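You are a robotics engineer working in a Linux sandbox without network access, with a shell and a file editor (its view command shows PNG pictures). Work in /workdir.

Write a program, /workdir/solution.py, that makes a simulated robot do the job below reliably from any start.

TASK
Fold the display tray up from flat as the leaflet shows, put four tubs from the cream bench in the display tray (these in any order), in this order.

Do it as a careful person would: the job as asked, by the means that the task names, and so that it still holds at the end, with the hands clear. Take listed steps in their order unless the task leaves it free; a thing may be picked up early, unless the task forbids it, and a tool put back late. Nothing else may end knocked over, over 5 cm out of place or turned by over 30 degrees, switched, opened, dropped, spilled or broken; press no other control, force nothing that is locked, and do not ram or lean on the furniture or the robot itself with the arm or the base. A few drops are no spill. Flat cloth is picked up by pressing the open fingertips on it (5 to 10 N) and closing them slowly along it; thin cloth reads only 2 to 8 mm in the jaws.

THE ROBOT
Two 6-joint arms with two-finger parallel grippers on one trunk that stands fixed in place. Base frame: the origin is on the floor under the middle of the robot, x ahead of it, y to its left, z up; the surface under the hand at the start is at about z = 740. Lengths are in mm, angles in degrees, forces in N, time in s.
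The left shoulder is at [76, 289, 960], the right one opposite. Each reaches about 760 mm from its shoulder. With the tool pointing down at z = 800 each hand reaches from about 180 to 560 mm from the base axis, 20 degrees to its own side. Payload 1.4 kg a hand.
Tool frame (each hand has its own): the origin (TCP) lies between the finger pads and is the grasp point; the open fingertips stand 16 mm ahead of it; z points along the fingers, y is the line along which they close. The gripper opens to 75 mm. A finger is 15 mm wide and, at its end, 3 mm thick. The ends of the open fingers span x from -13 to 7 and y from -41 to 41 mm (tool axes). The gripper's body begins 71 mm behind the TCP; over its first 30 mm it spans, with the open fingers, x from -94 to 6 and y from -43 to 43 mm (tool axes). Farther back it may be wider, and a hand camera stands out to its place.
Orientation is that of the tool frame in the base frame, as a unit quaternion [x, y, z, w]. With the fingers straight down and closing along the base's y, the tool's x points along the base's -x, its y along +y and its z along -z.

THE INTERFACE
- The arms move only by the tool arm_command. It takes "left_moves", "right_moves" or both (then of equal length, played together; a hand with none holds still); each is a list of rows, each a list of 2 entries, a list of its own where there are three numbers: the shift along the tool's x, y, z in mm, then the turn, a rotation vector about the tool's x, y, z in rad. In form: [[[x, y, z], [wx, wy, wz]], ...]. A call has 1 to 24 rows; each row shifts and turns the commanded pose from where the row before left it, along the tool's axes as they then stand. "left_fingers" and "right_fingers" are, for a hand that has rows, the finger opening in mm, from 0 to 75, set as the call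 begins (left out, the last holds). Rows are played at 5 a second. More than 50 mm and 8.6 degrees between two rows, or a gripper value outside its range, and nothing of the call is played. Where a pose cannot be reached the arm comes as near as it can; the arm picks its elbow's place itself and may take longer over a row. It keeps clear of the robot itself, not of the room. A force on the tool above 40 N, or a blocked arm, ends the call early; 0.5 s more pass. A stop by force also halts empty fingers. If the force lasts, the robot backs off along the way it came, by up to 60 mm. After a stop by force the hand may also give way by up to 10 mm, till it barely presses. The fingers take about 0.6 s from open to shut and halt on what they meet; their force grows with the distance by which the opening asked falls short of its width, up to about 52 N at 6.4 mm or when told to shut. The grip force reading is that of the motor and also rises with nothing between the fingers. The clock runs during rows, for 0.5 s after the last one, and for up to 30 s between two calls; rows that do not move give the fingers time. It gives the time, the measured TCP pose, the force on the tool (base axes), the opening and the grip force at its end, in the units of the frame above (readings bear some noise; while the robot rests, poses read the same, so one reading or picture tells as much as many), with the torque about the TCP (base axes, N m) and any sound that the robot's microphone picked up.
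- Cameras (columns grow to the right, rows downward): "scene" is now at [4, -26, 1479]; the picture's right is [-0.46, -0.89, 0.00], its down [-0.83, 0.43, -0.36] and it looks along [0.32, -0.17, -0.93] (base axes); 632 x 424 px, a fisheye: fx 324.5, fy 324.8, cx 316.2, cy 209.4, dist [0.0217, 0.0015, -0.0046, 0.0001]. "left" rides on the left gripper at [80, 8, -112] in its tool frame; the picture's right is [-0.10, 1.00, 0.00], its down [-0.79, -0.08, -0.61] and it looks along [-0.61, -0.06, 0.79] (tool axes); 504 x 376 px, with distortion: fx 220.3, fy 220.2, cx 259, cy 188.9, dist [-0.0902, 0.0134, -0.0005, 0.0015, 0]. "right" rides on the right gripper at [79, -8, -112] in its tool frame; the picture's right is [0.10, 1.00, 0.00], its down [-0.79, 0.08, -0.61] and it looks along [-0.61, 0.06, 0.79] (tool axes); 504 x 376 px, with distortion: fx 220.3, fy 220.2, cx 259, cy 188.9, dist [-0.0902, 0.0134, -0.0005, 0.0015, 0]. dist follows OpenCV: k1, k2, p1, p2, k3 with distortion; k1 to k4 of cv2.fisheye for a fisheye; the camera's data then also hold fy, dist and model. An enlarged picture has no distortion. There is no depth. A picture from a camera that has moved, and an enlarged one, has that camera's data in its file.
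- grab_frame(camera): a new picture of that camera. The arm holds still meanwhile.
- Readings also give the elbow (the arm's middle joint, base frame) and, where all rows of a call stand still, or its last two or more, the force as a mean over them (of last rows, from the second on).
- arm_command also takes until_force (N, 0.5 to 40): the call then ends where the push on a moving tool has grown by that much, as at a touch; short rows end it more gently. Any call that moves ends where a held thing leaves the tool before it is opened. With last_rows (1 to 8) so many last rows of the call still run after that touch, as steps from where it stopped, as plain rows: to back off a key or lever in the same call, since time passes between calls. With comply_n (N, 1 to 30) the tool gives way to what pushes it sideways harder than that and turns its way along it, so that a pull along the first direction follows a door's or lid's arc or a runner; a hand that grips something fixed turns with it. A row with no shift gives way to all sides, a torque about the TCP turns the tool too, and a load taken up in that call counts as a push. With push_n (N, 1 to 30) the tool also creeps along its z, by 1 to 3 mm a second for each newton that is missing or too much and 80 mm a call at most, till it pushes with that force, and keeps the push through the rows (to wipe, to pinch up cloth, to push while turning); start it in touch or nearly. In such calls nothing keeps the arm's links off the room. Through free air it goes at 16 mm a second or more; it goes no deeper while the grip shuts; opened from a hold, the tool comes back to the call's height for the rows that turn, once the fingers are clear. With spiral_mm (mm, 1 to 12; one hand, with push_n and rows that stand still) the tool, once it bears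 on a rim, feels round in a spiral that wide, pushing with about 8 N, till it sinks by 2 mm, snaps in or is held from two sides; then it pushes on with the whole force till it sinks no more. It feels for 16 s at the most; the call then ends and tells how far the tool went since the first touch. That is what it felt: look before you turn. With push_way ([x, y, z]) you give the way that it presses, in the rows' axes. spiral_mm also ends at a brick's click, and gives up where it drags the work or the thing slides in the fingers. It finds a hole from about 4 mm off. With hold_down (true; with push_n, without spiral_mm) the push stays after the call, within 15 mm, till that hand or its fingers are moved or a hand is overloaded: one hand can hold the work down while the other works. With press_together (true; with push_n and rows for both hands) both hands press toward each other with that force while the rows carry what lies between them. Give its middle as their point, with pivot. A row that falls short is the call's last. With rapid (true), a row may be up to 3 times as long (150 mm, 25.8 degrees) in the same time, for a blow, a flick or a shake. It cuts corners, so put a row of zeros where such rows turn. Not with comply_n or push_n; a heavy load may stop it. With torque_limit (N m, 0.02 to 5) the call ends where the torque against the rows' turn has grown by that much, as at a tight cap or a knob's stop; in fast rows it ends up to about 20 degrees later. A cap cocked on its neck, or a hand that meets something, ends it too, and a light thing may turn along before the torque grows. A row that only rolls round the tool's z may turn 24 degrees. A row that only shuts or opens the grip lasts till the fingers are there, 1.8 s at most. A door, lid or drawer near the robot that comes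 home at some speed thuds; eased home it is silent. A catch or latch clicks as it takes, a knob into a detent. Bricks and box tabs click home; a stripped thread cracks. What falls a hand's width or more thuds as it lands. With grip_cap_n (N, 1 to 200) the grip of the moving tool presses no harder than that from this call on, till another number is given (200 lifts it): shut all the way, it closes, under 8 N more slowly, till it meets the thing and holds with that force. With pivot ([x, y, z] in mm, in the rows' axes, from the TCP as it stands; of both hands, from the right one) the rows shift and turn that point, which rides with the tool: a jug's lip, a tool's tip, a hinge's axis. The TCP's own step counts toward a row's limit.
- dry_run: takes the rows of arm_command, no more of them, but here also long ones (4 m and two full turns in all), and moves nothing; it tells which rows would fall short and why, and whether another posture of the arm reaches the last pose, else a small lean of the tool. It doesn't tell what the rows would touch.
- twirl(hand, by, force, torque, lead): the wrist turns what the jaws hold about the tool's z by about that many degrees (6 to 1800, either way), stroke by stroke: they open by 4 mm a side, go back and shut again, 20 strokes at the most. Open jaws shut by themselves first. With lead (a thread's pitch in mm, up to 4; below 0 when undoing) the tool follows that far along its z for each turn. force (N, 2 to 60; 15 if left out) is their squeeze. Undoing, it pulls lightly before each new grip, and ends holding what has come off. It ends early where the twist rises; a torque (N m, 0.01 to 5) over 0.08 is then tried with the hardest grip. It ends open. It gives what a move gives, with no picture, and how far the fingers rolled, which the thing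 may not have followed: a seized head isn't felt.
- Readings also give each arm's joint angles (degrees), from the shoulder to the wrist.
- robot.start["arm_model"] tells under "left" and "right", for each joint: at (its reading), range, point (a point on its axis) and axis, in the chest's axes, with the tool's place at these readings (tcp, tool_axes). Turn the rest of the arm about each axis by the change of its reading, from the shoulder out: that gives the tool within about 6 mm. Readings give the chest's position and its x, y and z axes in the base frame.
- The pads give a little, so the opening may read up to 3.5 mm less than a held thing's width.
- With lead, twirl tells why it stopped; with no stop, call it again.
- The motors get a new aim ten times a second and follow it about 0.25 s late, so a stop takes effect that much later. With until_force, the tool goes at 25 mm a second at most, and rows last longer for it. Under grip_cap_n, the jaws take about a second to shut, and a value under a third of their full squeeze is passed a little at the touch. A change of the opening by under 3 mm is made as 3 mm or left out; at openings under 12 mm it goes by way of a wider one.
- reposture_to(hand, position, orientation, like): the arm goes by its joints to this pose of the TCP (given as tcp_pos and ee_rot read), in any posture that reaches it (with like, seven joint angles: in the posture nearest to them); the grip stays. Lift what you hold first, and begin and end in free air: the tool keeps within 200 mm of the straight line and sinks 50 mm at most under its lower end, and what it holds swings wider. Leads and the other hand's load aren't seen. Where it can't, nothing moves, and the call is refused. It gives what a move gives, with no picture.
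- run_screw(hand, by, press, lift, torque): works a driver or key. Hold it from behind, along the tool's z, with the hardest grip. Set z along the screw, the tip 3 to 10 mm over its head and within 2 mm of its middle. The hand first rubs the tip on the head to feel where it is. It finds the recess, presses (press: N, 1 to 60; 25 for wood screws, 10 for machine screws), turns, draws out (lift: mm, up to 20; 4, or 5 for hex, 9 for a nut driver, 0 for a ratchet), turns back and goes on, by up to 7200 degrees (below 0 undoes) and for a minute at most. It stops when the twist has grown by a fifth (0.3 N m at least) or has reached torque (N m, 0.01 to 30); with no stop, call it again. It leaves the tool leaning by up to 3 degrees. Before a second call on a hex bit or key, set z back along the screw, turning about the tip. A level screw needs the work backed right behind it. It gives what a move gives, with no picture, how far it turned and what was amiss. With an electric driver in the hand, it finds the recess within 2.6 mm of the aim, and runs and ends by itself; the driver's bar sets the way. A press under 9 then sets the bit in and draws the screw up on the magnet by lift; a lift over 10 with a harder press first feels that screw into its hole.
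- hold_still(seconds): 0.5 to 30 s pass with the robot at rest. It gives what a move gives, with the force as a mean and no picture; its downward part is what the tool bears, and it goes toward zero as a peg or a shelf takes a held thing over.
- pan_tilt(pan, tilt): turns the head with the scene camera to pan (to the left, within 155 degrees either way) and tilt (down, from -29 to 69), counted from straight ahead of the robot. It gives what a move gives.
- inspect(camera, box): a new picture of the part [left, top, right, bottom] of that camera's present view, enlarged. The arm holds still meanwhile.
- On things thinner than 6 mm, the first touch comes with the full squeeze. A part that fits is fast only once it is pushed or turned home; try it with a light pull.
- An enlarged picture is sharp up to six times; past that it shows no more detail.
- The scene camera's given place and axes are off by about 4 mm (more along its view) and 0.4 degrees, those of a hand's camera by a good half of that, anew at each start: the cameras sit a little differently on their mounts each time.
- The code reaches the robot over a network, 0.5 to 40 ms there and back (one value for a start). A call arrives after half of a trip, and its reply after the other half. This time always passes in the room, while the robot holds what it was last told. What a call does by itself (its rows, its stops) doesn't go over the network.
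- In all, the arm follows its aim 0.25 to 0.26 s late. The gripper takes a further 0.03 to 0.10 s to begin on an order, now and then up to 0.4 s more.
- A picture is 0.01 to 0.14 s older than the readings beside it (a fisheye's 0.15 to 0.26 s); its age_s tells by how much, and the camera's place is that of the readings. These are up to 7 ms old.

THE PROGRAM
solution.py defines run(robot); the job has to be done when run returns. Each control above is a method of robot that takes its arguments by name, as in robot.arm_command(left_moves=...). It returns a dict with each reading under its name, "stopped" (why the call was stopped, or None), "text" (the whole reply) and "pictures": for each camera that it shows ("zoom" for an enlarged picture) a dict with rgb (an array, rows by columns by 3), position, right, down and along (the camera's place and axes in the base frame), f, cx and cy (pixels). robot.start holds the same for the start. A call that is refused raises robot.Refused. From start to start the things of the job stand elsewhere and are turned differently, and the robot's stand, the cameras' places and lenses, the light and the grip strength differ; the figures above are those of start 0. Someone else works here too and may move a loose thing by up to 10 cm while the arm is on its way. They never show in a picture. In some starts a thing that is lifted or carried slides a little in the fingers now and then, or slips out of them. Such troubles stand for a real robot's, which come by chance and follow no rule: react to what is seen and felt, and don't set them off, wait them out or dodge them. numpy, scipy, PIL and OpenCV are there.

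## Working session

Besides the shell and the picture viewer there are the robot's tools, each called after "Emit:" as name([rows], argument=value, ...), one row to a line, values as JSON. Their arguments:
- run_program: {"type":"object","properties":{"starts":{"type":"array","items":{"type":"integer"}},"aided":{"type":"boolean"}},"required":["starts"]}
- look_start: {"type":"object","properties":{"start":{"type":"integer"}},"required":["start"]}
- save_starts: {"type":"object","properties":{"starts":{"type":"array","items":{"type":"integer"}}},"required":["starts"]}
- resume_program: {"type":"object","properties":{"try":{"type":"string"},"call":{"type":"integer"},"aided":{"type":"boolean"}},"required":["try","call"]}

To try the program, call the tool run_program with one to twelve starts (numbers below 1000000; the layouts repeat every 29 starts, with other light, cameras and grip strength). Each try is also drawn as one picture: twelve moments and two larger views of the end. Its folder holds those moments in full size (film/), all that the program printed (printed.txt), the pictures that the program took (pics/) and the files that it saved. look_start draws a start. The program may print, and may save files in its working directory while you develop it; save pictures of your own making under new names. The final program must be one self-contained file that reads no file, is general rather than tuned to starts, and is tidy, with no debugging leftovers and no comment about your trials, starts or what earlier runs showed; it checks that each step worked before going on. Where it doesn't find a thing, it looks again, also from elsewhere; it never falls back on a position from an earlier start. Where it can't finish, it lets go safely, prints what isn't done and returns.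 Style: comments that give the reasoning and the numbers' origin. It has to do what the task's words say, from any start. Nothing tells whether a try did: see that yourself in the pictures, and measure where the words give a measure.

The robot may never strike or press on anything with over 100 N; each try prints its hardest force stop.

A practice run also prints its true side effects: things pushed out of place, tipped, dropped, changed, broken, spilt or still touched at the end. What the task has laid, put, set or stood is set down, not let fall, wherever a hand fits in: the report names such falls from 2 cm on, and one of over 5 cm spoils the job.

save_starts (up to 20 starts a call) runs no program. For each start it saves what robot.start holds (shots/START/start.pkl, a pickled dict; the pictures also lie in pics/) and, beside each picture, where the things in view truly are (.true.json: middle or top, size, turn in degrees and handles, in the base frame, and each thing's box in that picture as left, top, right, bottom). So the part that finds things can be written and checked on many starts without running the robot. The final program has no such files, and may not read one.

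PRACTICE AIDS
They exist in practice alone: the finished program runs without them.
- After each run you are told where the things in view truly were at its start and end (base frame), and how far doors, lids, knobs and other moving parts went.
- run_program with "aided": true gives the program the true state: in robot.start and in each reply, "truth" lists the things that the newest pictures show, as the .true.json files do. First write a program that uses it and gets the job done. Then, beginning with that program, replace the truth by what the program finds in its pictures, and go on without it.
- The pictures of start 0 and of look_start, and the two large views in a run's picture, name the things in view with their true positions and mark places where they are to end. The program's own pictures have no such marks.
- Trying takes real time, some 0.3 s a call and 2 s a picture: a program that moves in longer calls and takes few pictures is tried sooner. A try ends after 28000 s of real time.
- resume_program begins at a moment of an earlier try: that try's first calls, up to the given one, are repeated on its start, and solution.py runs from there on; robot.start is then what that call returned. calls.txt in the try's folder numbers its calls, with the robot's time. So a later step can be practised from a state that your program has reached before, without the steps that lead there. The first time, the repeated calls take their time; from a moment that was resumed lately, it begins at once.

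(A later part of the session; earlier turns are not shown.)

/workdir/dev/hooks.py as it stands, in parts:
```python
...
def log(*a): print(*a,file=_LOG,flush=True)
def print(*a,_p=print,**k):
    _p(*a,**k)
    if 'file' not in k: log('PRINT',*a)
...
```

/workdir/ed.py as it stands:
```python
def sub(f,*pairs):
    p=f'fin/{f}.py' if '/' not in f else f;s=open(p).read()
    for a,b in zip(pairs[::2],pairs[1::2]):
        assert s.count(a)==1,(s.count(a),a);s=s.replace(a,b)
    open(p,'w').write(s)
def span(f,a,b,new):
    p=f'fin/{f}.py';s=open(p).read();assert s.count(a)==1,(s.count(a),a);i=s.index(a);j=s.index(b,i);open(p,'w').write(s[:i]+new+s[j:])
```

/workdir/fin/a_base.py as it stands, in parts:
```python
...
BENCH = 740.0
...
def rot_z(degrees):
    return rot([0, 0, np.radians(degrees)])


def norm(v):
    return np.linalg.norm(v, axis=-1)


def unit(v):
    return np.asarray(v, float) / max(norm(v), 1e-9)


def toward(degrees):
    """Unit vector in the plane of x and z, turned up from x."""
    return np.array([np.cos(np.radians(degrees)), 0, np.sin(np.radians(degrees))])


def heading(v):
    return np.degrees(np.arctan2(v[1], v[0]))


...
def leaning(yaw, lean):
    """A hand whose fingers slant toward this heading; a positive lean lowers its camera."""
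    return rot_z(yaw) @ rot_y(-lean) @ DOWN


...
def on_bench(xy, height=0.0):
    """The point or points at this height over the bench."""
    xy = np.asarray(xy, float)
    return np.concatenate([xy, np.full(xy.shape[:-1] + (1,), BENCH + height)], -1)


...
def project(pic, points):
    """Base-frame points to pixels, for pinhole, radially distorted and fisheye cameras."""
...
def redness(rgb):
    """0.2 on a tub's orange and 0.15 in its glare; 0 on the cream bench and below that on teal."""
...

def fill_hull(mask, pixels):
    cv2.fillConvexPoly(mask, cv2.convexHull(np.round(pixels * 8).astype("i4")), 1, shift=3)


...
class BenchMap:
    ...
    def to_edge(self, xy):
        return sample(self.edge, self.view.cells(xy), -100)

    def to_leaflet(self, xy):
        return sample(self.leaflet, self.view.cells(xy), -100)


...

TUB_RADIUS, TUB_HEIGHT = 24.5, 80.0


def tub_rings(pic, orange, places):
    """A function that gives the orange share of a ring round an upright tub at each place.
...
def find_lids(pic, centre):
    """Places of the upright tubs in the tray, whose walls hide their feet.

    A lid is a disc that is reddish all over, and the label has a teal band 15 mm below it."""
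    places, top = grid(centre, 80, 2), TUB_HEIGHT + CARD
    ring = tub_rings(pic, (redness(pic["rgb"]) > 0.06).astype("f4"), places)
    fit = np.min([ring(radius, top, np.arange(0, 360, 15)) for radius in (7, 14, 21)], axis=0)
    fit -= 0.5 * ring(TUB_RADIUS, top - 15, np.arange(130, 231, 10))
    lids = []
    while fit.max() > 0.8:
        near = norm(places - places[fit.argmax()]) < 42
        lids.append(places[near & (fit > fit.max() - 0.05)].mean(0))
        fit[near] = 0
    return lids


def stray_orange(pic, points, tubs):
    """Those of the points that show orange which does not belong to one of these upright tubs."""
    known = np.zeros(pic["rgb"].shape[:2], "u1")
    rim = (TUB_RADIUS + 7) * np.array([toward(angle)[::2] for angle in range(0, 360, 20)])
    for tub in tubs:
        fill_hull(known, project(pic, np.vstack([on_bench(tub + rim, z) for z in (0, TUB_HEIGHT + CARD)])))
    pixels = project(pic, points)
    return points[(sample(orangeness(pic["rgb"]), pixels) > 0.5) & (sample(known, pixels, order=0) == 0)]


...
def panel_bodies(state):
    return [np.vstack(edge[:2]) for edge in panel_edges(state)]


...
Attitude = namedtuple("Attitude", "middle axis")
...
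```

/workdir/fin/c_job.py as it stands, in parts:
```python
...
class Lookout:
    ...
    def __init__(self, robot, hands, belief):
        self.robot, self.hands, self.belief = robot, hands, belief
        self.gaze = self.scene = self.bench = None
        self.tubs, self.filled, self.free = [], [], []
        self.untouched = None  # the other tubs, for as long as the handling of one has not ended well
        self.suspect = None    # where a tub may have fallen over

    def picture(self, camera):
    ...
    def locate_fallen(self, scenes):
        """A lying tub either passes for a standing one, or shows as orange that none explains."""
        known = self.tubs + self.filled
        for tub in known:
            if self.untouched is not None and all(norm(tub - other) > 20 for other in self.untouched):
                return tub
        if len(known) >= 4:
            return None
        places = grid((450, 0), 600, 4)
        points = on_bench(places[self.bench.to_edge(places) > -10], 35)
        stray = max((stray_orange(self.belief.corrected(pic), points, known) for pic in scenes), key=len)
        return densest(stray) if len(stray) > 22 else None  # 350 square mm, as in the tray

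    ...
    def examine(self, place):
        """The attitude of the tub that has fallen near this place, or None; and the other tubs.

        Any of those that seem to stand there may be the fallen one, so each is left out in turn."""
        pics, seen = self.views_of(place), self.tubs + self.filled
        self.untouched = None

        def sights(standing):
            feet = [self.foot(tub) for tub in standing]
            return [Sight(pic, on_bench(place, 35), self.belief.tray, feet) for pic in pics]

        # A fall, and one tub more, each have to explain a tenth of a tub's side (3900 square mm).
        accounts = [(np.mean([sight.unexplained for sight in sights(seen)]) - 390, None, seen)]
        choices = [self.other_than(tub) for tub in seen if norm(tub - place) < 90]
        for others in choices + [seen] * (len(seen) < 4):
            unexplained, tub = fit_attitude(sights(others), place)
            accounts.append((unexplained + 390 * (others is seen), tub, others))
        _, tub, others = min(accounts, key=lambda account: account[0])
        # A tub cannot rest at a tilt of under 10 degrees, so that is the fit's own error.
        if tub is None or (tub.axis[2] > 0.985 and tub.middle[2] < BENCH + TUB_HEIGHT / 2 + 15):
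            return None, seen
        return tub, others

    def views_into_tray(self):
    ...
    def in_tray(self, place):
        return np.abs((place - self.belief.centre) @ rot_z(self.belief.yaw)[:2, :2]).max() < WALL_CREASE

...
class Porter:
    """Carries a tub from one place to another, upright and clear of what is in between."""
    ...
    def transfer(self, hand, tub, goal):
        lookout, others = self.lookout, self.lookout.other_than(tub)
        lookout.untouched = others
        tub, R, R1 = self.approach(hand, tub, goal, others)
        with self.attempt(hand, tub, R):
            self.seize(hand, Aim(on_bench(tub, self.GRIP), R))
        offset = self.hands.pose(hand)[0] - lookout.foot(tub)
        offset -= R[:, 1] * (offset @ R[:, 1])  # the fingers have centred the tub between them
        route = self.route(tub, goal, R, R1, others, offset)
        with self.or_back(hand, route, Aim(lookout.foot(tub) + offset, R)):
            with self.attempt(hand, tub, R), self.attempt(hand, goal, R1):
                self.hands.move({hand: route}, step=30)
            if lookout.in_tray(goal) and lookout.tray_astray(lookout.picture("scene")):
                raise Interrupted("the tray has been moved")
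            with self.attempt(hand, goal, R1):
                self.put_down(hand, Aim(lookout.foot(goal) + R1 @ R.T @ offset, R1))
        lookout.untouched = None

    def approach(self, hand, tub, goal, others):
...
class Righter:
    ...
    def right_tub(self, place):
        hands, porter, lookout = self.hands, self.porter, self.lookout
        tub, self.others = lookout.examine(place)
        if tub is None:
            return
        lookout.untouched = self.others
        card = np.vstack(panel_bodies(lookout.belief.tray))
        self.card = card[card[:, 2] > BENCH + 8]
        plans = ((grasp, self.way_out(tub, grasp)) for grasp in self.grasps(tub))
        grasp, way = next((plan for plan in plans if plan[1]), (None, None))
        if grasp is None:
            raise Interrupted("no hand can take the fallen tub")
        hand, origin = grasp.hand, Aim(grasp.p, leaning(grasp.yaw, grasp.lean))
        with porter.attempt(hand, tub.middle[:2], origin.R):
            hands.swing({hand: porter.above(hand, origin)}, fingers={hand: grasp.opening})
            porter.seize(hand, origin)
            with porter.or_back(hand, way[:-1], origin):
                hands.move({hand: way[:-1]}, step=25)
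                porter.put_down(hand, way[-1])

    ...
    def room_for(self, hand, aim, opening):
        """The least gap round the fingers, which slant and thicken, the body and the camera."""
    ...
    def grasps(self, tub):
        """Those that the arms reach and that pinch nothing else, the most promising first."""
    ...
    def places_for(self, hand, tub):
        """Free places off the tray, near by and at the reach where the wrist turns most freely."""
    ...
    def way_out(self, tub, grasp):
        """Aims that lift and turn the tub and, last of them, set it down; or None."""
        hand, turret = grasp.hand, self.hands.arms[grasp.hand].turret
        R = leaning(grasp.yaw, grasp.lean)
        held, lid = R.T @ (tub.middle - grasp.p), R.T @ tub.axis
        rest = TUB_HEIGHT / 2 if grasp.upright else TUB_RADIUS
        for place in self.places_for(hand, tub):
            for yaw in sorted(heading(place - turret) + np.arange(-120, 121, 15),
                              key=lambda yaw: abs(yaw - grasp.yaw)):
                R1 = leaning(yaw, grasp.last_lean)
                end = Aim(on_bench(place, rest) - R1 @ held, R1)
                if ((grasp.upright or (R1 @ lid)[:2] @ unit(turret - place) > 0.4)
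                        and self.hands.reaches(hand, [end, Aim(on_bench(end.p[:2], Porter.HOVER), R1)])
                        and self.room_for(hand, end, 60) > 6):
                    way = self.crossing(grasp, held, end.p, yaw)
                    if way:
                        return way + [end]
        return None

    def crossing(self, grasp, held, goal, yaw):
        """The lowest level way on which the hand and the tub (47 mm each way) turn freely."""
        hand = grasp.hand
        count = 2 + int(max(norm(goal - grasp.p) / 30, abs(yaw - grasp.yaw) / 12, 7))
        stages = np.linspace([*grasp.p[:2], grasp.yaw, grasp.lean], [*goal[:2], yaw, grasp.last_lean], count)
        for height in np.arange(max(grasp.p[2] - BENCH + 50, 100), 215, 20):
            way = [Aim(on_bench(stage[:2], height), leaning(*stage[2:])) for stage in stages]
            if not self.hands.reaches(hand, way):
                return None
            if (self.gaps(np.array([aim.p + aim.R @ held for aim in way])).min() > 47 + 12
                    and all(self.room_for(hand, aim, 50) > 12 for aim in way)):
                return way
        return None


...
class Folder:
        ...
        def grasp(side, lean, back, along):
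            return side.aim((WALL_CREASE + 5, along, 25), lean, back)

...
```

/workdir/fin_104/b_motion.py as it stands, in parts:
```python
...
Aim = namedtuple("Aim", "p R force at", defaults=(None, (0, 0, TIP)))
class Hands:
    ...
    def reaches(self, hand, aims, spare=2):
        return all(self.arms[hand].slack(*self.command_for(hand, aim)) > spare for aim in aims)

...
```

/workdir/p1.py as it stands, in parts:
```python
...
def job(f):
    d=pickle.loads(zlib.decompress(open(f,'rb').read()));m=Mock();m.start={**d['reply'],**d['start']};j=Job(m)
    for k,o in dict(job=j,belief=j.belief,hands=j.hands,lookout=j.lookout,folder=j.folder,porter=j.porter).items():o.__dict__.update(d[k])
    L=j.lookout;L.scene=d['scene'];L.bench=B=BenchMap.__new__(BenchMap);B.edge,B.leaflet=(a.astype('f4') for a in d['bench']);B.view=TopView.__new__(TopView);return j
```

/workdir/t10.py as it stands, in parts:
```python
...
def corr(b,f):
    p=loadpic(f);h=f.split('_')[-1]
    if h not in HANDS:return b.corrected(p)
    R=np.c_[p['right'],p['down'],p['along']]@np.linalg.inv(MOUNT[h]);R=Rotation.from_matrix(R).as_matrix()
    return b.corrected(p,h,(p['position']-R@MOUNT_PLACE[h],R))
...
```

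View /workdir/runs/109_start60014/mont0.png

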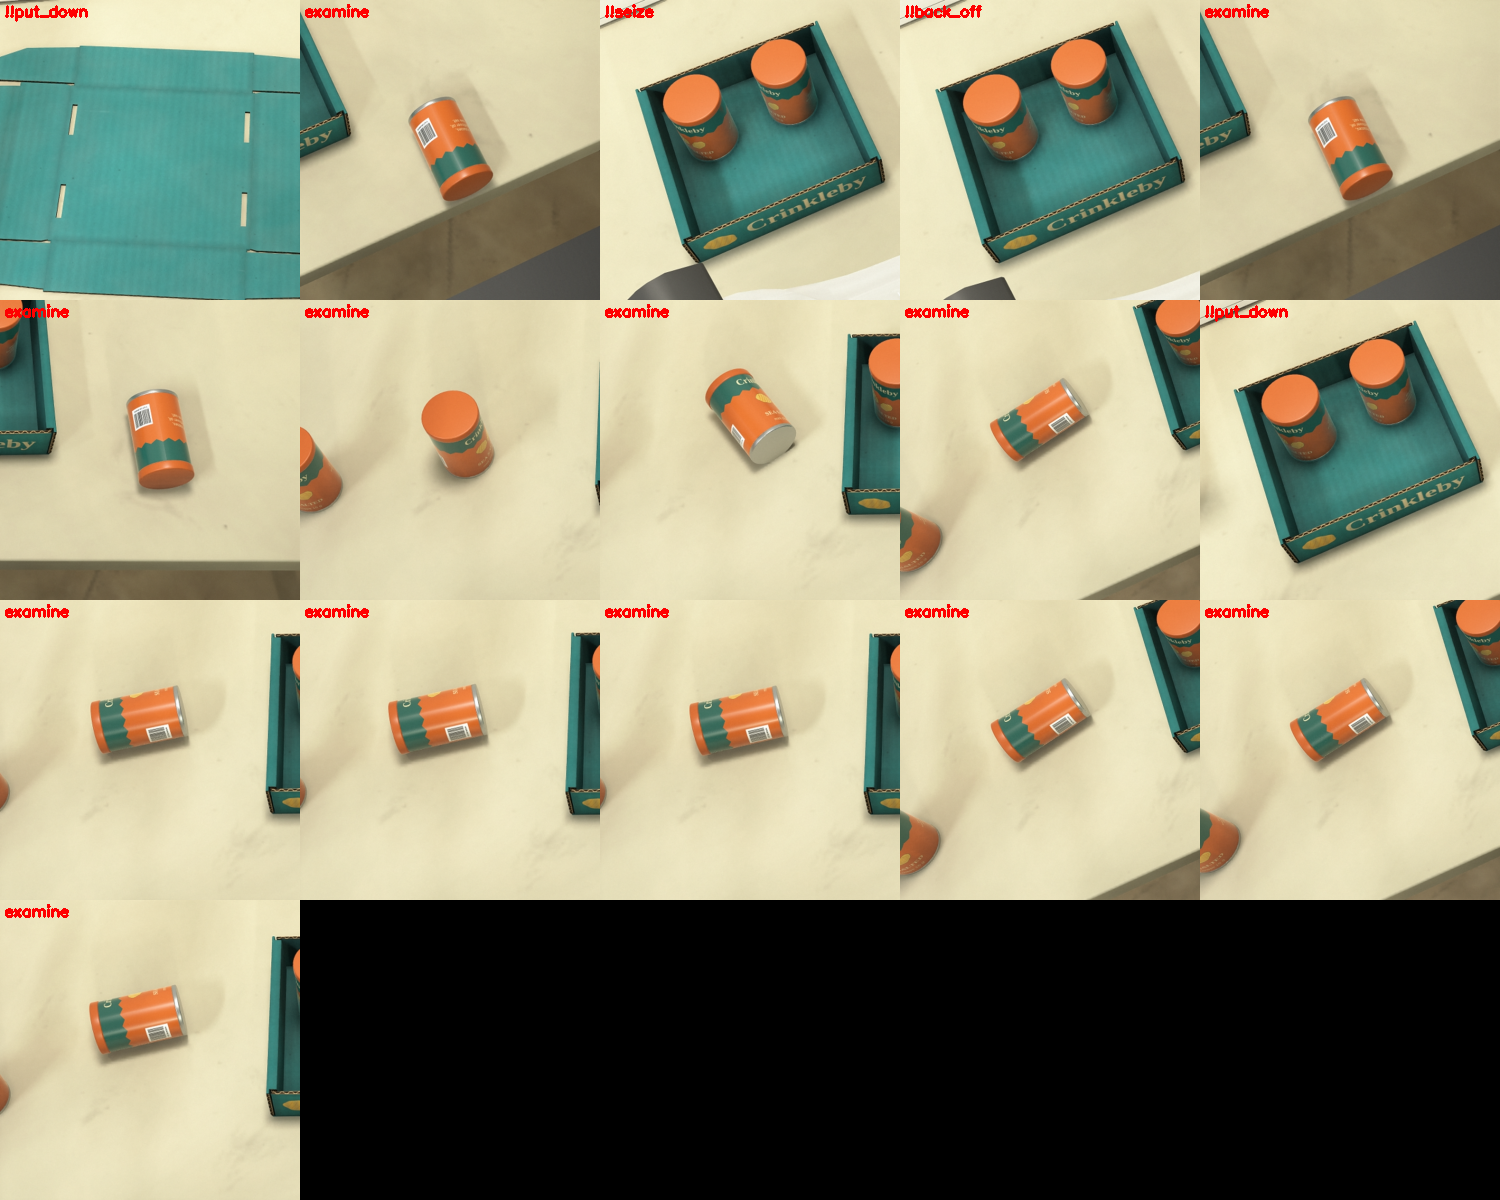

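```bash
cd /workdir && python3 - <<'E'
from ed import *
span('a_base','    ring = tub_rings(pic, (redness(pic["rgb"]) > 0.06)','def stray_orange','''    red = (redness(pic["rgb"]) > 0.06).astype("f4")
    ring, lids = tub_rings(pic, red, places), []
    whole = np.min([ring(radius, top, np.arange(0, 360, 15)) for radius in (7, 14, 21)], axis=0)
    while (fit := whole - 0.5 * ring(TUB_RADIUS, top - 15, np.arange(130, 231, 10))).max() > 0.8:
        near = norm(places - places[fit.argmax()]) < 42
        lids.append(places[near & (fit > fit.max() - 0.05)].mean(0))
        whole[near] = 0
        # This lid may hide the band of the tub behind it.
        fill_hull(red, project(pic, on_bench(lids[-1] + TUB_RADIUS * CIRCLE, top)), 0)
    return lids


''')
sub('a_base','''TUB_RADIUS, TUB_HEIGHT = 24.5, 80.0
''','''TUB_RADIUS, TUB_HEIGHT = 24.5, 80.0
CIRCLE = np.array([toward(angle)[::2] for angle in range(0, 360, 20)])
''',
'''    rim = (TUB_RADIUS + 7) * np.array([toward(angle)[::2] for angle in range(0, 360, 20)])
''','''    rim = (TUB_RADIUS + 7) * CIRCLE
''',
'''def fill_hull(mask, pixels):
    cv2.fillConvexPoly(mask, cv2.convexHull(np.round(pixels * 8).astype("i4")), 1, shift=3)''',
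'''def fill_hull(mask, pixels, value=1):
    cv2.fillConvexPoly(mask, cv2.convexHull(np.round(pixels * 8).astype("i4")), value, shift=3)''')
sub('c_job',
'''        self.untouched = None  # the other tubs, for as long as the handling of one has not ended well
        self.suspect = None    # where a tub may have fallen over
''','''        self.expected = None  # where tubs were left standing; one that shows elsewhere is suspect
        self.suspect = None   # where a tub may have fallen over
''',
'''            if self.untouched is not None and all(norm(tub - other) > 20 for other in self.untouched):''',
'''            if self.expected is not None and all(norm(tub - place) > 20 for place in self.expected):''',
'''        self.untouched = None

        def sights''','''
        def sights''',
'''            return None, seen
        return tub, others
''','''            tub, others = None, seen
        self.expected = others
        return tub, others
''',
'''        lookout.untouched = others
''','''        lookout.expected = others
''',
'''        lookout.untouched = None
''','''        lookout.expected = others + [goal]
''',
'''        lookout.untouched = self.others
''','')
span('c_job','        rest = TUB_HEIGHT / 2 if grasp.upright','    def crossing','''        rest = TUB_HEIGHT / 2 if grasp.upright else TUB_RADIUS
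        # Laid down, its lid has to face the turret within 25 degrees, or far more so than now.
        needed = min(tub.axis[:2] @ unit(turret - tub.middle[:2]) + 0.8, 0.9)
        for place in self.places_for(hand, tub):
            out = unit(place - turret)
            next_grasp = Aim(on_bench(place, rest + 5), leaning(heading(out), 40))
            if not grasp.upright and self.room_for(hand, next_grasp, 75) < 6:
                continue
            for yaw in sorted(heading(out) + np.arange(-120, 121, 15), key=lambda yaw: abs(yaw - grasp.yaw)):
                R1 = leaning(yaw, grasp.last_lean)
                end = Aim(on_bench(place, rest) - R1 @ held, R1)
                if ((grasp.upright or -(R1 @ lid)[:2] @ out > needed)
                        and self.hands.reaches(hand, [end, Aim(on_bench(end.p[:2], Porter.HOVER), R1)])
                        and self.room_for(hand, end, 60) > 6):
                    way = self.crossing(grasp, held, end.p, yaw)
                    if way:
                        return way + [end]
        return None

''')
E
grep -n untouched fin/*.py; awk 'length>110{print FILENAME": "FNR": "length}' fin/*.py
cat > t11.py <<'E'
# offline: lying tubs at random places, righted in how many steps?
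exec(open('p1.py').read())
import time
from multiprocessing import Pool
def one(a):
    f,seed=a
    j=job(f);L,P,b,Rt=j.lookout,j.porter,j.belief,j.righter;rng=np.random.default_rng(seed);t0=time.time()
    seen=L.tubs+L.filled;others=seen[1:] if len(seen)==4 else seen
    card=np.vstack(panel_bodies(b.tray));Rt.card=card[card[:,2]>BENCH+8];Rt.others=others
    while 1:
        p=rng.uniform((250,-450),(640,450));ax=rot_z(rng.uniform(0,360))[:,0];E=np.array([p+u*ax[:2] for u in(-20,0,20)])
        if L.bench.to_edge(p[None])[0]>30 and L.bench.to_leaflet(p[None])[0]>40 and (not len(Rt.card) or cdist(E,Rt.card[:,:2]).min()>29) and cdist(E,np.array(others)).min()>54 and min(norm(p-a.turret) for a in j.hands.arms.values())<600:break
    tub=Attitude(on_bench(p,TUB_RADIUS),ax);hist=[]
    for k in range(6):
        g,way=next(((g,w) for g in Rt.grasps(tub) if (w:=Rt.way_out(tub,g))),(None,None))
        if g is None:return f,seed,-1,p.round(),round(heading(ax)),L.in_tray(p),hist,time.time()-t0
        hist.append((g.hand[0],round(g.cost),way[-1].p[:2].round().tolist()))
        if g.upright:return f,seed,k+1,p.round(),round(heading(ax)),L.in_tray(p),hist,time.time()-t0
        R=leaning(g.yaw,g.lean);T=way[-1].R@R.T;tub=Attitude(way[-1].p+T@(tub.middle-g.p),T@tub.axis)
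    return f,seed,-2,p.round(),round(heading(ax)),L.in_tray(p),hist,time.time()-t0
if __name__=='__main__':
    fs=[]
    for run in sorted(glob.glob('runs/103_*')):
        S=[l.split() for l in open(run+'/log.txt') if l.startswith('STEP')]
        fs+=[f'{run}/{s[1]}.state' for s in S if s[6]=='stand_in_tray'][1::2]+[f'{run}/{S[1][1]}.state']
    R=Pool().map(one,[(f,i*100+s) for i,f in enumerate(fs) for s in range(int(sys.argv[1]))],1)
    for r in R:
        if r[2]<0 or r[2]>3:print(*r)
    print(Counter(r[2] for r in R),np.percentile([r[-1] for r in R],[50,90,100]))
E
time python3 t11.py 6
cat > t12.py <<'E'
exec(open('t10.py').read().split("if __name__")[0])
from multiprocessing import Pool
old={};exec(open('fin_104/a_base.py').read(),old)
def one(run):
    S=[l.split() for l in open(run+'/log.txt') if l.startswith('STEP')];j=job(f'{run}/{S[-1][1]}.state');b=j.belief;o=[]
    for f in sorted(glob.glob(run+'/pics/*scene.json'))[-9:]:
        n=int(f.split('/')[-1].split('_')[0]);z=f'{run}/pics/{n+2}_zoom'
        if glob.glob(z+'.json'):
            p=corr(b,z);a=[l for l in old['find_lids'](p,b.centre) if j.lookout.in_tray(l)];c=[l for l in find_lids(p,b.centre) if j.lookout.in_tray(l)]
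            o.append('%d%d'%(len(a),len(c))+('' if len(a)!=len(c) or not a else ':%.0f'%cdist(a,c).min(1).max()))
    return run[5:],*o
if __name__=='__main__':
    for r in Pool().map(one,sorted(glob.glob('runs/103_*')+glob.glob('runs/095_*')+glob.glob('runs/109_*'))):print(*r)
E
python3 t12.py
```

```text
runs/103_start40036/357.state 104 -1 [577. 173.] 78 False [] 0.0894315242767334
runs/103_start40038/38.state 504 -1 [588. 395.] -88 False [] 2.461740493774414
runs/103_start40039/368.state 701 -1 [610. 409.] -75 False [] 0.05747580528259277
runs/103_start40040/293.state 905 -1 [624. 224.] 90 False [] 0.05626654624938965
runs/103_start40041/381.state 1305 -1 [638. 331.] 98 False [] 0.07694172859191895
runs/103_start40042/307.state 1503 -1 [610. 129.] 81 False [] 0.05755496025085449
runs/103_start40042/335.state 1602 -1 [ 636. -321.] -68 False [] 1.0252561569213867
runs/103_start40042/38.state 1703 -1 [ 605. -101.] -46 False [] 0.6492588520050049
runs/103_start40046/345.state 2804 -1 [565. 159.] -102 False [] 3.365957498550415
runs/103_start40061/349.state 3401 -1 [ 630. -196.] -69 False [] 0.05628824234008789
runs/103_start40061/38.state 3502 -1 [604.  63.] 27 True [] 1.5055310726165771
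runs/103_start40061/38.state 3503 -1 [ 627. -391.] -93 False [] 0.05804276466369629
Counter({1: 120, 2: 75, -1: 12, 3: 9}) [0.8 2.3 7.2]
095_start40024 00 11:0 22:0 33:0 44:0
095_start40025 00 11:0 22:0 22:0 33:0 44:0
095_start40026 00 11:0 11:0 22:0 33:0 44:0
095_start40027 00 00 11:0 22:0 33:0 44:0
095_start40028 00 11:0 22:0 33:0 44:0
095_start40029 00 11:0 22:0 33:0 44:0
095_start40030 00 11:0 22:0 33:0 44:0
095_start40031 00 00 11:0 22:0 22:0 33:0 44:0
095_start40032 00 11:0 22:0 33:0 44:0
095_start40033 00 11:0 22:0 33:0 44:0
095_start40034 00 00 11:0 11:0 22:0 22:0 33:0 44:0
095_start40035 00 11:0 00 22:0 33:0 22:0 44:0
103_start40036 00 11:0 00 22:0 33:0 44:0
103_start40038 11:0 00 11:0 00 22:0 33:0 44:0
103_start40039 00 11:0 22:0 33:0 44:0
103_start40040 00 11:0 11:0 00 22:0 33:0 44:0
103_start40041 00 00 11:0 22:0 22:0 33:0 44:0
103_start40042 00 11:0 22:0 33:0 22:0 44:0
103_start40043 00 11:0 00 22:0 33:0 44:0
103_start40044 00 00 11:0 00 22:0 33:0 44:0
103_start40045 00 11:0 22:0 33:0 44:0
103_start40046 00 11:0 22:0 33:0 44:0
103_start40047 00 11:0 00 22:0 33:0 44:0
103_start40061 00 11:0 22:0 33:0 44:0
109_start60005 22:0 22:0 22:0 22:0 11:0 33:0 44:0
109_start60006 11:0 11:0 00 22:0 33:0 44:0 44:0
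109_start60007 00 11:0 00 22:0 33:0 44:0
109_start60008 33:0 33:0 33:0 00 33:0 33:0 00 44:0
109_start60009 11:0 11:0 11:0 00 22:0 33:0 11:0 44:0
109_start60010 22:0 33:0 44:0 33:0 33:0 33:0 22:0 44:0
109_start60011 34 34 34 34 34 34 34 34 34
109_start60012 11:0 11:0 11:0 22:0 33:0 44:0
109_start60013 22:0 00 22:0 22:0 22:0 33:0 22:0 44:0
109_start60014 22:0 22:0 22:0 22:0 22:0 22:0 22:0 22:0 22:0
109_start60015 11:0 11:0 11:0 22:0 33:0 44:0
109_start60016 11:0 11:0 11:0 22:0 33:0 44:0 44:0
real	2m2.769s
user	3m58.646s
sys	0m0.418s
```

```bash
cd /workdir && grep -n "passed its limit" -B12 -A8 runs/109_start60010/log.txt | cut -c1-200 | head -50; sed -n '/    def unpin/,/^class Job/p' fin/c_job.py | head -150
```

```text
275-   found [429.6 384.6] [ 530.2 -335.6] [528.4 384.3] [ 438.9 -334.8] filled 0 | T  (425,390,780) (444,-330,780) (537,-329,780) (524,391,780)
276-STEP 277 t 438 real 668 fold_end left site [430.  20.]
277- 278   442 pin         r [10.1 -2.6 96.2] L [25  0] e [ 0.2 -2.6  1.3] F [ 2 -6  1] w 0.0 45.6
278-   see right True q 0.50 m 8 [433.5  11. ] -88.0 [86 82 87 88 79 86 90 90 90  0  0  0] | T (433,15,741|-88) bw=88 fw=88 lbe=84 lfe=82 rbe=90 rfe=90 riw=89 row=89 rwt=90
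279- 281   445 pin         r [10.1 -5.3 13.3] L [25 -1] e [ 0.1 -5.1  1.3] F [0 0 2] w 0.0 46.6
280- 282   447 pin         r [12.5 -7.  -0.2] L [25 -1] e [-23.3   0.2  25. ] F [ 0 -2 24] w 0.0 45.8
281- 283   450 pin         l [148.3   1.9 111.5] L [5 0] e [-1.6  1.9  1.5] F [ 2 -5  0] w 60.1 0.0
282-   see left True q 0.51 m 3 [432.6   7.8] -87.8 [86 82 87 88 79 86 90 90 90  0  0  0] | T (433,15,741|-88) bw=88 fw=88 lbe=84 lfe=82 rfe=90 riw=89 row=89 rwt=90
283- 286   452 lift_edge   l [164.7  -2.5  15.2] L [ 5 -1] e [ 0.5 -2.3  0.7] F [0 0 1] w 60.1 0.0
284- 287   453 lift_edge   l [162.8  -0.7   4.5] L [5 0] e [ 0.7 -1.   4.3] F [ 1 -3 14] w 60.1 0.0
285- 288   455 lift_edge   l [155.2  -0.9   5. ] L [ 5 -1] e [25.9 -3.2  0.4] F [11 -3 10] w 60.8 4.0
286- 288   455 lift_edge   r [ 7.2 -5.1  1.3] L [26 -1] e [-20.4   1.1  23.6] F [ 1  2 19] w 0.0 45.6
287:!! lift_edge stopped in row 5 (right hand): the force on the tool passed its limit at 40 N (the readings are from after the stop); the commanded pose is now the measured one []
288- 289   457 lift_edge   l [133.8  -1.2  58.8] L [6 0] e [0. 0. 0.] F [1 1 1] w 60.1 0.1
289-   SNAP 1 !!lift_edge (433,15,741|-88) bw=88 fw=88 lbe=84 lfe=82 riw=89 row=89 rwt=90
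290:PRINT fold_end was interrupted: stopped in row 5 (right hand): the force on the tool passed its limit at 40 N (the readings are from after the stop); the commanded pose is now the measured one
291- 291   458 back_off    l [136.1   2.7 117.9] L [6 0] e [ 0.3  3.5 -1.4] F [-1  0 -3] w 60.1 0.0
292- 292   461 back_off    r [ 12.8  -4.4 116.5] L [27 -1] e [-0.1 -1.4 -4.2] F [ 0  0 -2] w 0.0 0.1
293-reposture right [-2.2 -0.4 -0.8] None
294-reposture left [ 0.1 -0.5 -0.2] None
295-   see scene True q 0.77 m 2 [429.5   8.7] -88.8 [86 83 87 88 79 86 90 90 90  0 -1 -1] | T (433,15,741|-88) lfe=82 rfe=90 rwt=90
296-   found [429.6 384.5] [ 530.  -335.7] [528.4 384.3] [ 438.7 -334.9] filled 0 | T  (425,390,780) (444,-330,780) (537,-329,780) (524,391,780)
297-STEP 297 t 466 real 718 fold_end left site [430.  20.]
298- 298   470 pin         r [10.9 -0.6 95.8] L [25  0] e [ 0.8 -0.5  0.8] F [ 2 -6  0] w 0.0 0.1
    def unpin(self, hand, side):
        self.hands.move({OTHER[hand]: side.aim((-10, 0, 8), -25)}, step=8)
        self.hands.move({OTHER[hand]: [side.aim((u, 0, 100), -25) for u in (-50, -95)]})

    def lift_edge(self, hand, side, name, crease, length, gap, press, pull, stride):
        """Nothing gets under flat card: a fingertip presses on its edge and lifts it by friction.

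        The panel springs back to a third or so of that, which leaves a gap for the next stroke."""
        hands, edge = self.hands, crease + length

        def finger(place, force=None):
            return side.aim(place, 5, force=force, offset=30)

        for attempt in range(4):
            if length * np.sin(np.radians(self.belief.hinge(*name))) > gap:
                return
            if attempt == 3:
                raise Interrupted("the edge of the card does not come up")
            press = max(press, 6 + 2 * attempt)  # more grips better, but curls a flap that has creases
            hands.move({hand: [finger((edge + 5, 0, 70)), finger((edge + 5, 0, 12))]}, fingers={hand: 60})
            hands.move({hand: finger((edge + 3, 0, 1), (0, 0, -5))}, step=5)
            level = side.place_of(hands.pose(hand), 30)[2]
            hands.move({hand: finger((edge - 1.5, 0, level), (-max(press, 10), 0, -7)),
                        OTHER[hand]: self.pinning(side, outward=press / 2)}, step=5)
            # The finger bends unseen by 0.6 mm per N, so the arc is laid from where it reads.
            touch = np.clip(side.place_of(hands.pose(hand), 30)[0], edge - 11, edge + 2)
            pivot = np.array([touch - length, 0, level])
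            # The tip creeps across the 3 mm edge as long as it is loaded, so it goes briskly, by
            # stride degrees a row: the harder it presses, the less, lest it jolt the holding hand.
            arc = [finger(pivot + length * toward(a),
                          np.interp(a, (0, 14), (-4, pull)) * toward(a + 90) - press * toward(a))
                   for a in range(0, 57, stride)]
            hands.move({hand: arc}, step=36)
            hands.move({hand: finger(pivot + (length + 18) * toward(46)),
                        OTHER[hand]: self.pinning(side)}, step=12)
            hands.move({hand: side.aim((edge, 0, length + 30), 15)})
            self.belief.set_hinge(name, 15, spread=12)
            self.lookout.refit_tray(hand)

    def fold_side(self, hand):
        side = Side.facing(self.belief, hand)
        wall = ("wall", side.outward[1])
        ears = {way: ("ear", side.outward[1], way * side.along[0]) for way in (1, -1)}
        if not self.stands(*wall):
            self.folded -= {wall, *ears.values()}
        self.begun.add(wall)
        self.pin(hand, side)
        for _ in range(3):
            if wall not in self.folded:
                # The scooping fingertips pass the edge 7 mm up, and are 6 mm thick together.
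                self.lift_edge(hand, side, wall, WALL_CREASE, WALL, gap=14, press=13, pull=6, stride=7)
                self.over_fold(hand, side)
                for ear in ears.values():
                    self.belief.set_hinge(ear, -37, spread=8)
                self.check(wall, hand, expected=84, least=76)
        if wall not in self.folded:
            raise Interrupted("the long wall does not stay up")
        # The ears fold lightly, and a jolt on top of the full pressure would pass the 40 N limit.
        self.hands.move({OTHER[hand]: self.pinning(side, 14)}, step=6)
        for way, ear in 3 * list(ears.items()):
            if ear not in self.folded:
                self.fold_ear(hand, side, way)
                self.stand_wall(hand, side)
                self.check(ear, hand, expected=85, least=72)
        self.unpin(hand, side)

    def check(self, name, hand, expected, least):
        self.belief.set_hinge(name, expected)
        angle = self.lookout.angle_of(name, hand, 30, 112)
        if angle is not None and angle > least:
            self.folded.add(name)

    def over_fold(self, hand, side):
        """A crease rests at 0.6 times (its peak less 15 degrees): 161 leave the wall upright."""
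        hands, pivot, peak = self.hands, np.array([WALL_CREASE, 0, CARD / 2]), 161

        def at(angle, force):
            # The slanting fingers first scoop up the edge; from 80 degrees their tips push the face.
            scoop = WALL * toward(angle) - 15 * toward(60) + 6 * toward(-30)
            push = 37 * toward(angle) + 4 * toward(angle - 90)
            share = np.clip((angle - 55) / 25, 0, 1)
            return side.aim(pivot + scoop + (push - scoop) * share, 30, force=force * toward(angle + 90))

        hands.shut(hand)
        hands.move({hand: [side.aim((145, 0, 75), 30), side.aim((138, 0, 10), 30)]})
        # The crease takes 5.5 N here. From 144 degrees the ears meet the end flaps and have to
        # bend back, which takes up to 22 N.
        hands.move({hand: [at(25, 0), *(at(a, 5.5) for a in range(30, 141, 10)), at(148, 12), at(157, 22)]},
                   step=8)
        angle = 157
        for _ in range(4):
            u, _, z = side.place_of(hands.pose(hand)) - pivot
            missing = peak - np.degrees(np.arctan2(z, u)) % 360
            if missing < 1.2:
                break
            angle += min(0.7 * missing, 4)
            hands.move({hand: at(angle, 22 + 1.1 * (angle - 157))}, step=4)
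        hands.move({hand: [*(at(a, 0) for a in range(150, 79, -10)), side.aim((125, 0, 90), 30)]}, step=12)

    def fold_ear(self, hand, side, way):
        """Sweeps the far (1) or near (-1) ear from bent back to 150 degrees; it rests near 85.

        Fingers that overhang the ear meet its top edge, 33 mm above their tips and so ahead of
        them, and press it down. So they overhang as little as they can, and rise as they sweep,
        which draws the ear up by friction, clear of the creases in the end flap."""
        def on_arc(angle, rise, force, back, lead):
            def by_angle(*values):
                return np.interp(angle, (0, 90, 150), values)

            c, _, s = toward(angle)
            radius, lead = by_angle(52, 52, 47), lead * np.interp(angle, (-80, -10), (0, 1))
            place = (by_angle(90, 85, 78) - radius * s, way * (EAR_CREASE + radius * c + lead),
                     np.interp(angle, (0, 60, 120), (10, 21, 16)) + rise)
            push = force * np.array([-c, -way * s, 0])
            return side.aim(place, by_angle(20, 12, 8), back - side.stretch, push)

        def at(angle, rise=0, force=0):
            if way < 0:  # leaning back by 20 degrees stands the fingers' slanting side upright
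                back, lead = (np.interp(angle, (20, 70), values) for values in ((0, 20), (28, 13)))
                return on_arc(angle, rise, force, back, lead)
            # Leaning back gives reach; past 44 degrees the hand's camera would meet the bench.
            for back in range(3, 45):
                aim = on_arc(angle, rise, force, back, 3 + 33 * np.tan(np.radians(back)))
                if self.hands.nimble(hand, aim):
                    break
            return aim

        self.hands.move({hand: [at(-80, 80), at(-80)]}, fingers={hand: 0})
        self.hands.move({hand: [at(angle, force=1.5) for angle in range(-70, 151, 10)]}, step=12)
        self.hands.move({hand: [at(130), at(120, 35), at(120, 80)]}, step=15)

    def stand_wall(self, hand, side):
        """Folding an ear drags its wall outward; a push to just past upright undoes that."""
        self.hands.move({hand: [side.aim((125, 0, 95), 25), side.aim((115, 0, 30), 25)]})
        self.hands.move({hand: side.aim((86, 0, 30), 25, force=(-4, 0, 0))}, step=8)
        self.hands.move({hand: [side.aim((112, 0, 32), 25), side.aim((135, 0, 100), 25)]}, step=20)
        self.belief.set_hinge(("wall", side.outward[1]), 84, spread=2)

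    def fold_end(self, hand):
        side = Side.facing(self.belief, hand)
        end, heard = side.outward[0], self.hands.clicks
        self.begun.add(("outer", end))
        self.seated.discard(end)
        try:
            if not self.stands("outer", end):
                self.close_end(hand, side, end)
            self.press_home(hand, side)
            self.seated.add(end)
        finally:
            self.clicks[end] += self.hands.clicks - heard
```

```bash
cd /workdir; cp -r fin fin_110; cat mk.py; wc -l fin/*.py; ls
```

```text
# python3 mk.py [final] [trace=a,b] [stop=step] [from=RUN:CALL] [exp=NAME]
import sys,base64
o=dict(a.split('=') if '=' in a else (a,1) for a in sys.argv[1:])
s=''.join(open(f'fin/{f}.py').read() for f in('a_base','b_motion','c_job'))
if 'final' not in o:
    blob=None
    if 'from' in o:blob=[base64.b64encode(open('runs/%s/%s.state'%tuple(x.split(':')),'rb').read()) for x in o['from'].split(',')]
    s+='\nTRACE=%r\nSTOP=%r\nBLOB=%r\nSTEPS=%d\n'%(o.get('trace','').split(','),o.get('stop'),blob,int(o.get('steps',99)))+open('dev/hooks.py').read()
    if 'exp' in o:s+=open(f'dev/{o["exp"]}.py').read()
compile(s,'s','exec');open('solution.py','w').write(s)
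   925 fin/a_base.py
   191 fin/b_motion.py
  1234 fin/c_job.py
  2350 total
astray.py
bodyS.pkl
cal.py
cal2.py
cal24.pkl
cal27.pkl
calfit.pkl
cl.py
cl2.py
col.py
col2.py
col3.py
dev
drift.py
dryD.pkl
e1.py
ed.py
ends.sh
fin
fin_062
fin_069
fin_077
fin_082
fin_088
fin_091
fin_093
fin_095
fin_103
fin_104
fin_110
gain.py
gain2.py
gain3.py
geo.py
h1.py
l1.py
l2.py
l3.py
last.sh
lock.py
log.txt
m.png
m2.png
mk.py
mk.sh
mock.py
o.png
p1.py
pics
q1.py
q2.py
q3.py
q4.py
q5.py
q5b.py
r1.py
r2.py
r3.py
runs
shots
sites.py
sm.py
solution.py
solution_final_103.py
solution_final_104.py
start0
summ.py
t.png
t.py
t1.py
t10.py
t11.py
t12.py
t2.py
t3.py
t4.py
t5.py
t6.py
t7.py
t8.py
t9.py
tips.py
v.png
```

```bash
cd /workdir; python3 mk.py; cat sm.py; tail -c 2500 solution.py
```

```text
# compact summary of the logs of run NNN
import sys,glob,re
for d in sorted(glob.glob(f'runs/{sys.argv[1]}*')):
    L=open(d+'/log.txt').read().split('\n');o=[];last=''
    for l in L:
        if l.startswith('STEP'):
            w=l.split();n=w[6];o.append(f'{w[1]}:'+{'stand_aside':'aside','stand_in_tray':'IN','fold_side':'side','fold_end':'end'}.get(n,n)+(w[7][0] if n.startswith('fold') else ''))
        elif l.startswith('!!'):o.append('['+l[3:75]+']')
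        elif l.startswith('PRINT'):o.append('<'+l[6:130].replace(' was interrupted','')+'>')
        elif ' False q' in l:o.append('x'+l.split()[1][0])
        elif l.startswith('   angle'):
            m=re.search(r'\) (\S+) \|',l);o.append(m.group(1))
        elif 'no tips' in l:o.append('notips')
        elif l.startswith('END'):o.append(l)
        if 'heard' in l:o.append('h(%s:%s)'%(l.split()[2],l.split('heard: ')[1].replace('click','c').replace(', ','')))
        if 'press_home' in l:pass
        if l.startswith('   see'):last=l.split('| T')[1]
    print(d[5:],' '.join(o),'|',last)
turn r
Lookout.examine=_examine
def _way(self,tub,grasp,_old=Righter.way_out):
    r=_old(self,tub,grasp)
    if r:log('   grasp',*[round(v,1) if isinstance(v,float) else v for v in grasp],'to',r[-1].p,'at height',round(r[0].p[2]-BENCH))
    return r
Righter.way_out=_way
def _parts(j):return dict(job=j,belief=j.belief,hands=j.hands,lookout=j.lookout,folder=j.folder,porter=j.porter)
def _save(j,name):
    skip=('righter','robot','belief','hands','lookout','folder','porter','arms','bench','scene','reply')
    d={k:{a:v for a,v in o.__dict__.items() if a not in skip} for k,o in _parts(j).items()}
    d['reply']={k:v for k,v in j.hands.reply.items() if k not in('pictures','truth')};d['start']=j.hands.robot.model
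    d['scene']={**j.lookout.scene,'rgb':np.zeros(j.lookout.scene['rgb'].shape,'u1')};B=j.lookout.bench;d['bench']=(B.edge.round().astype('i2'),B.leaflet.round().astype('i2'));d['n']=j.hands.robot.n
    open('%d.state'%d['n'],'wb').write(_zl.compress(_pk.dumps(d)))
def _next(self,_old=Job.next_step):
    _save(self,'');r=_old(self)
    log('STEP',self.hands.robot.n,'t %.0f'%self.hands.robot.t,'real %.0f'%(_time.time()-_T0),r[0] and r[0].__name__,*r[1:],'site',self.site)
    if r[0] and r[0].__name__==STOP or sum(self.tries.values())>=STEPS:raise SystemExit
    return r
Job.next_step=_next
def _init(self,robot,_old=Job.__init__):
    global JOB;JOB=self
    if not BLOB:robot.model={k:robot.start[k] for k in('arm_model','chest position')};return _old(self,robot)
    d=min((_pk.loads(_zl.decompress(_b64.b64decode(b))) for b in BLOB),key=lambda d:abs(d['reply']['t']-robot.start.get('t',0))+norm(np.subtract(d['reply']['left_joint angles'],robot.start.get('left_joint angles',0))));robot.model=d['start'];robot.start={**d['reply'],**d['start']};robot.n=d['n'];_old(self,robot)
    for k,o in _parts(self).items():o.__dict__.update(d[k])
    L=self.lookout;L.scene=d['scene'];L.bench=B=BenchMap.__new__(BenchMap);B.edge,B.leaflet=(a.astype('f4') for a in d['bench']);B.view=TopView.__new__(TopView)
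    self.hands.adrift=set(d['hands'].get('adrift',()));self.tries.clear();F=self.folder;F.begun=set(F.begun)|{('outer',e) for e in F.__dict__.pop('ends_begun',())}|{w for w in F.folded if w[0]=='wall'}
Job.__init__=_init
_run=run
def run(robot):
    global _T0;_T0=_time.time();robot=Count(robot)
    try:
        if 'experiment' in globals():experiment(Job(robot))
        else:_run(robot)
    except SystemExit:pass
    log('END t %.0f real %.0f'%(robot.t,_time.time()-_T0))
```

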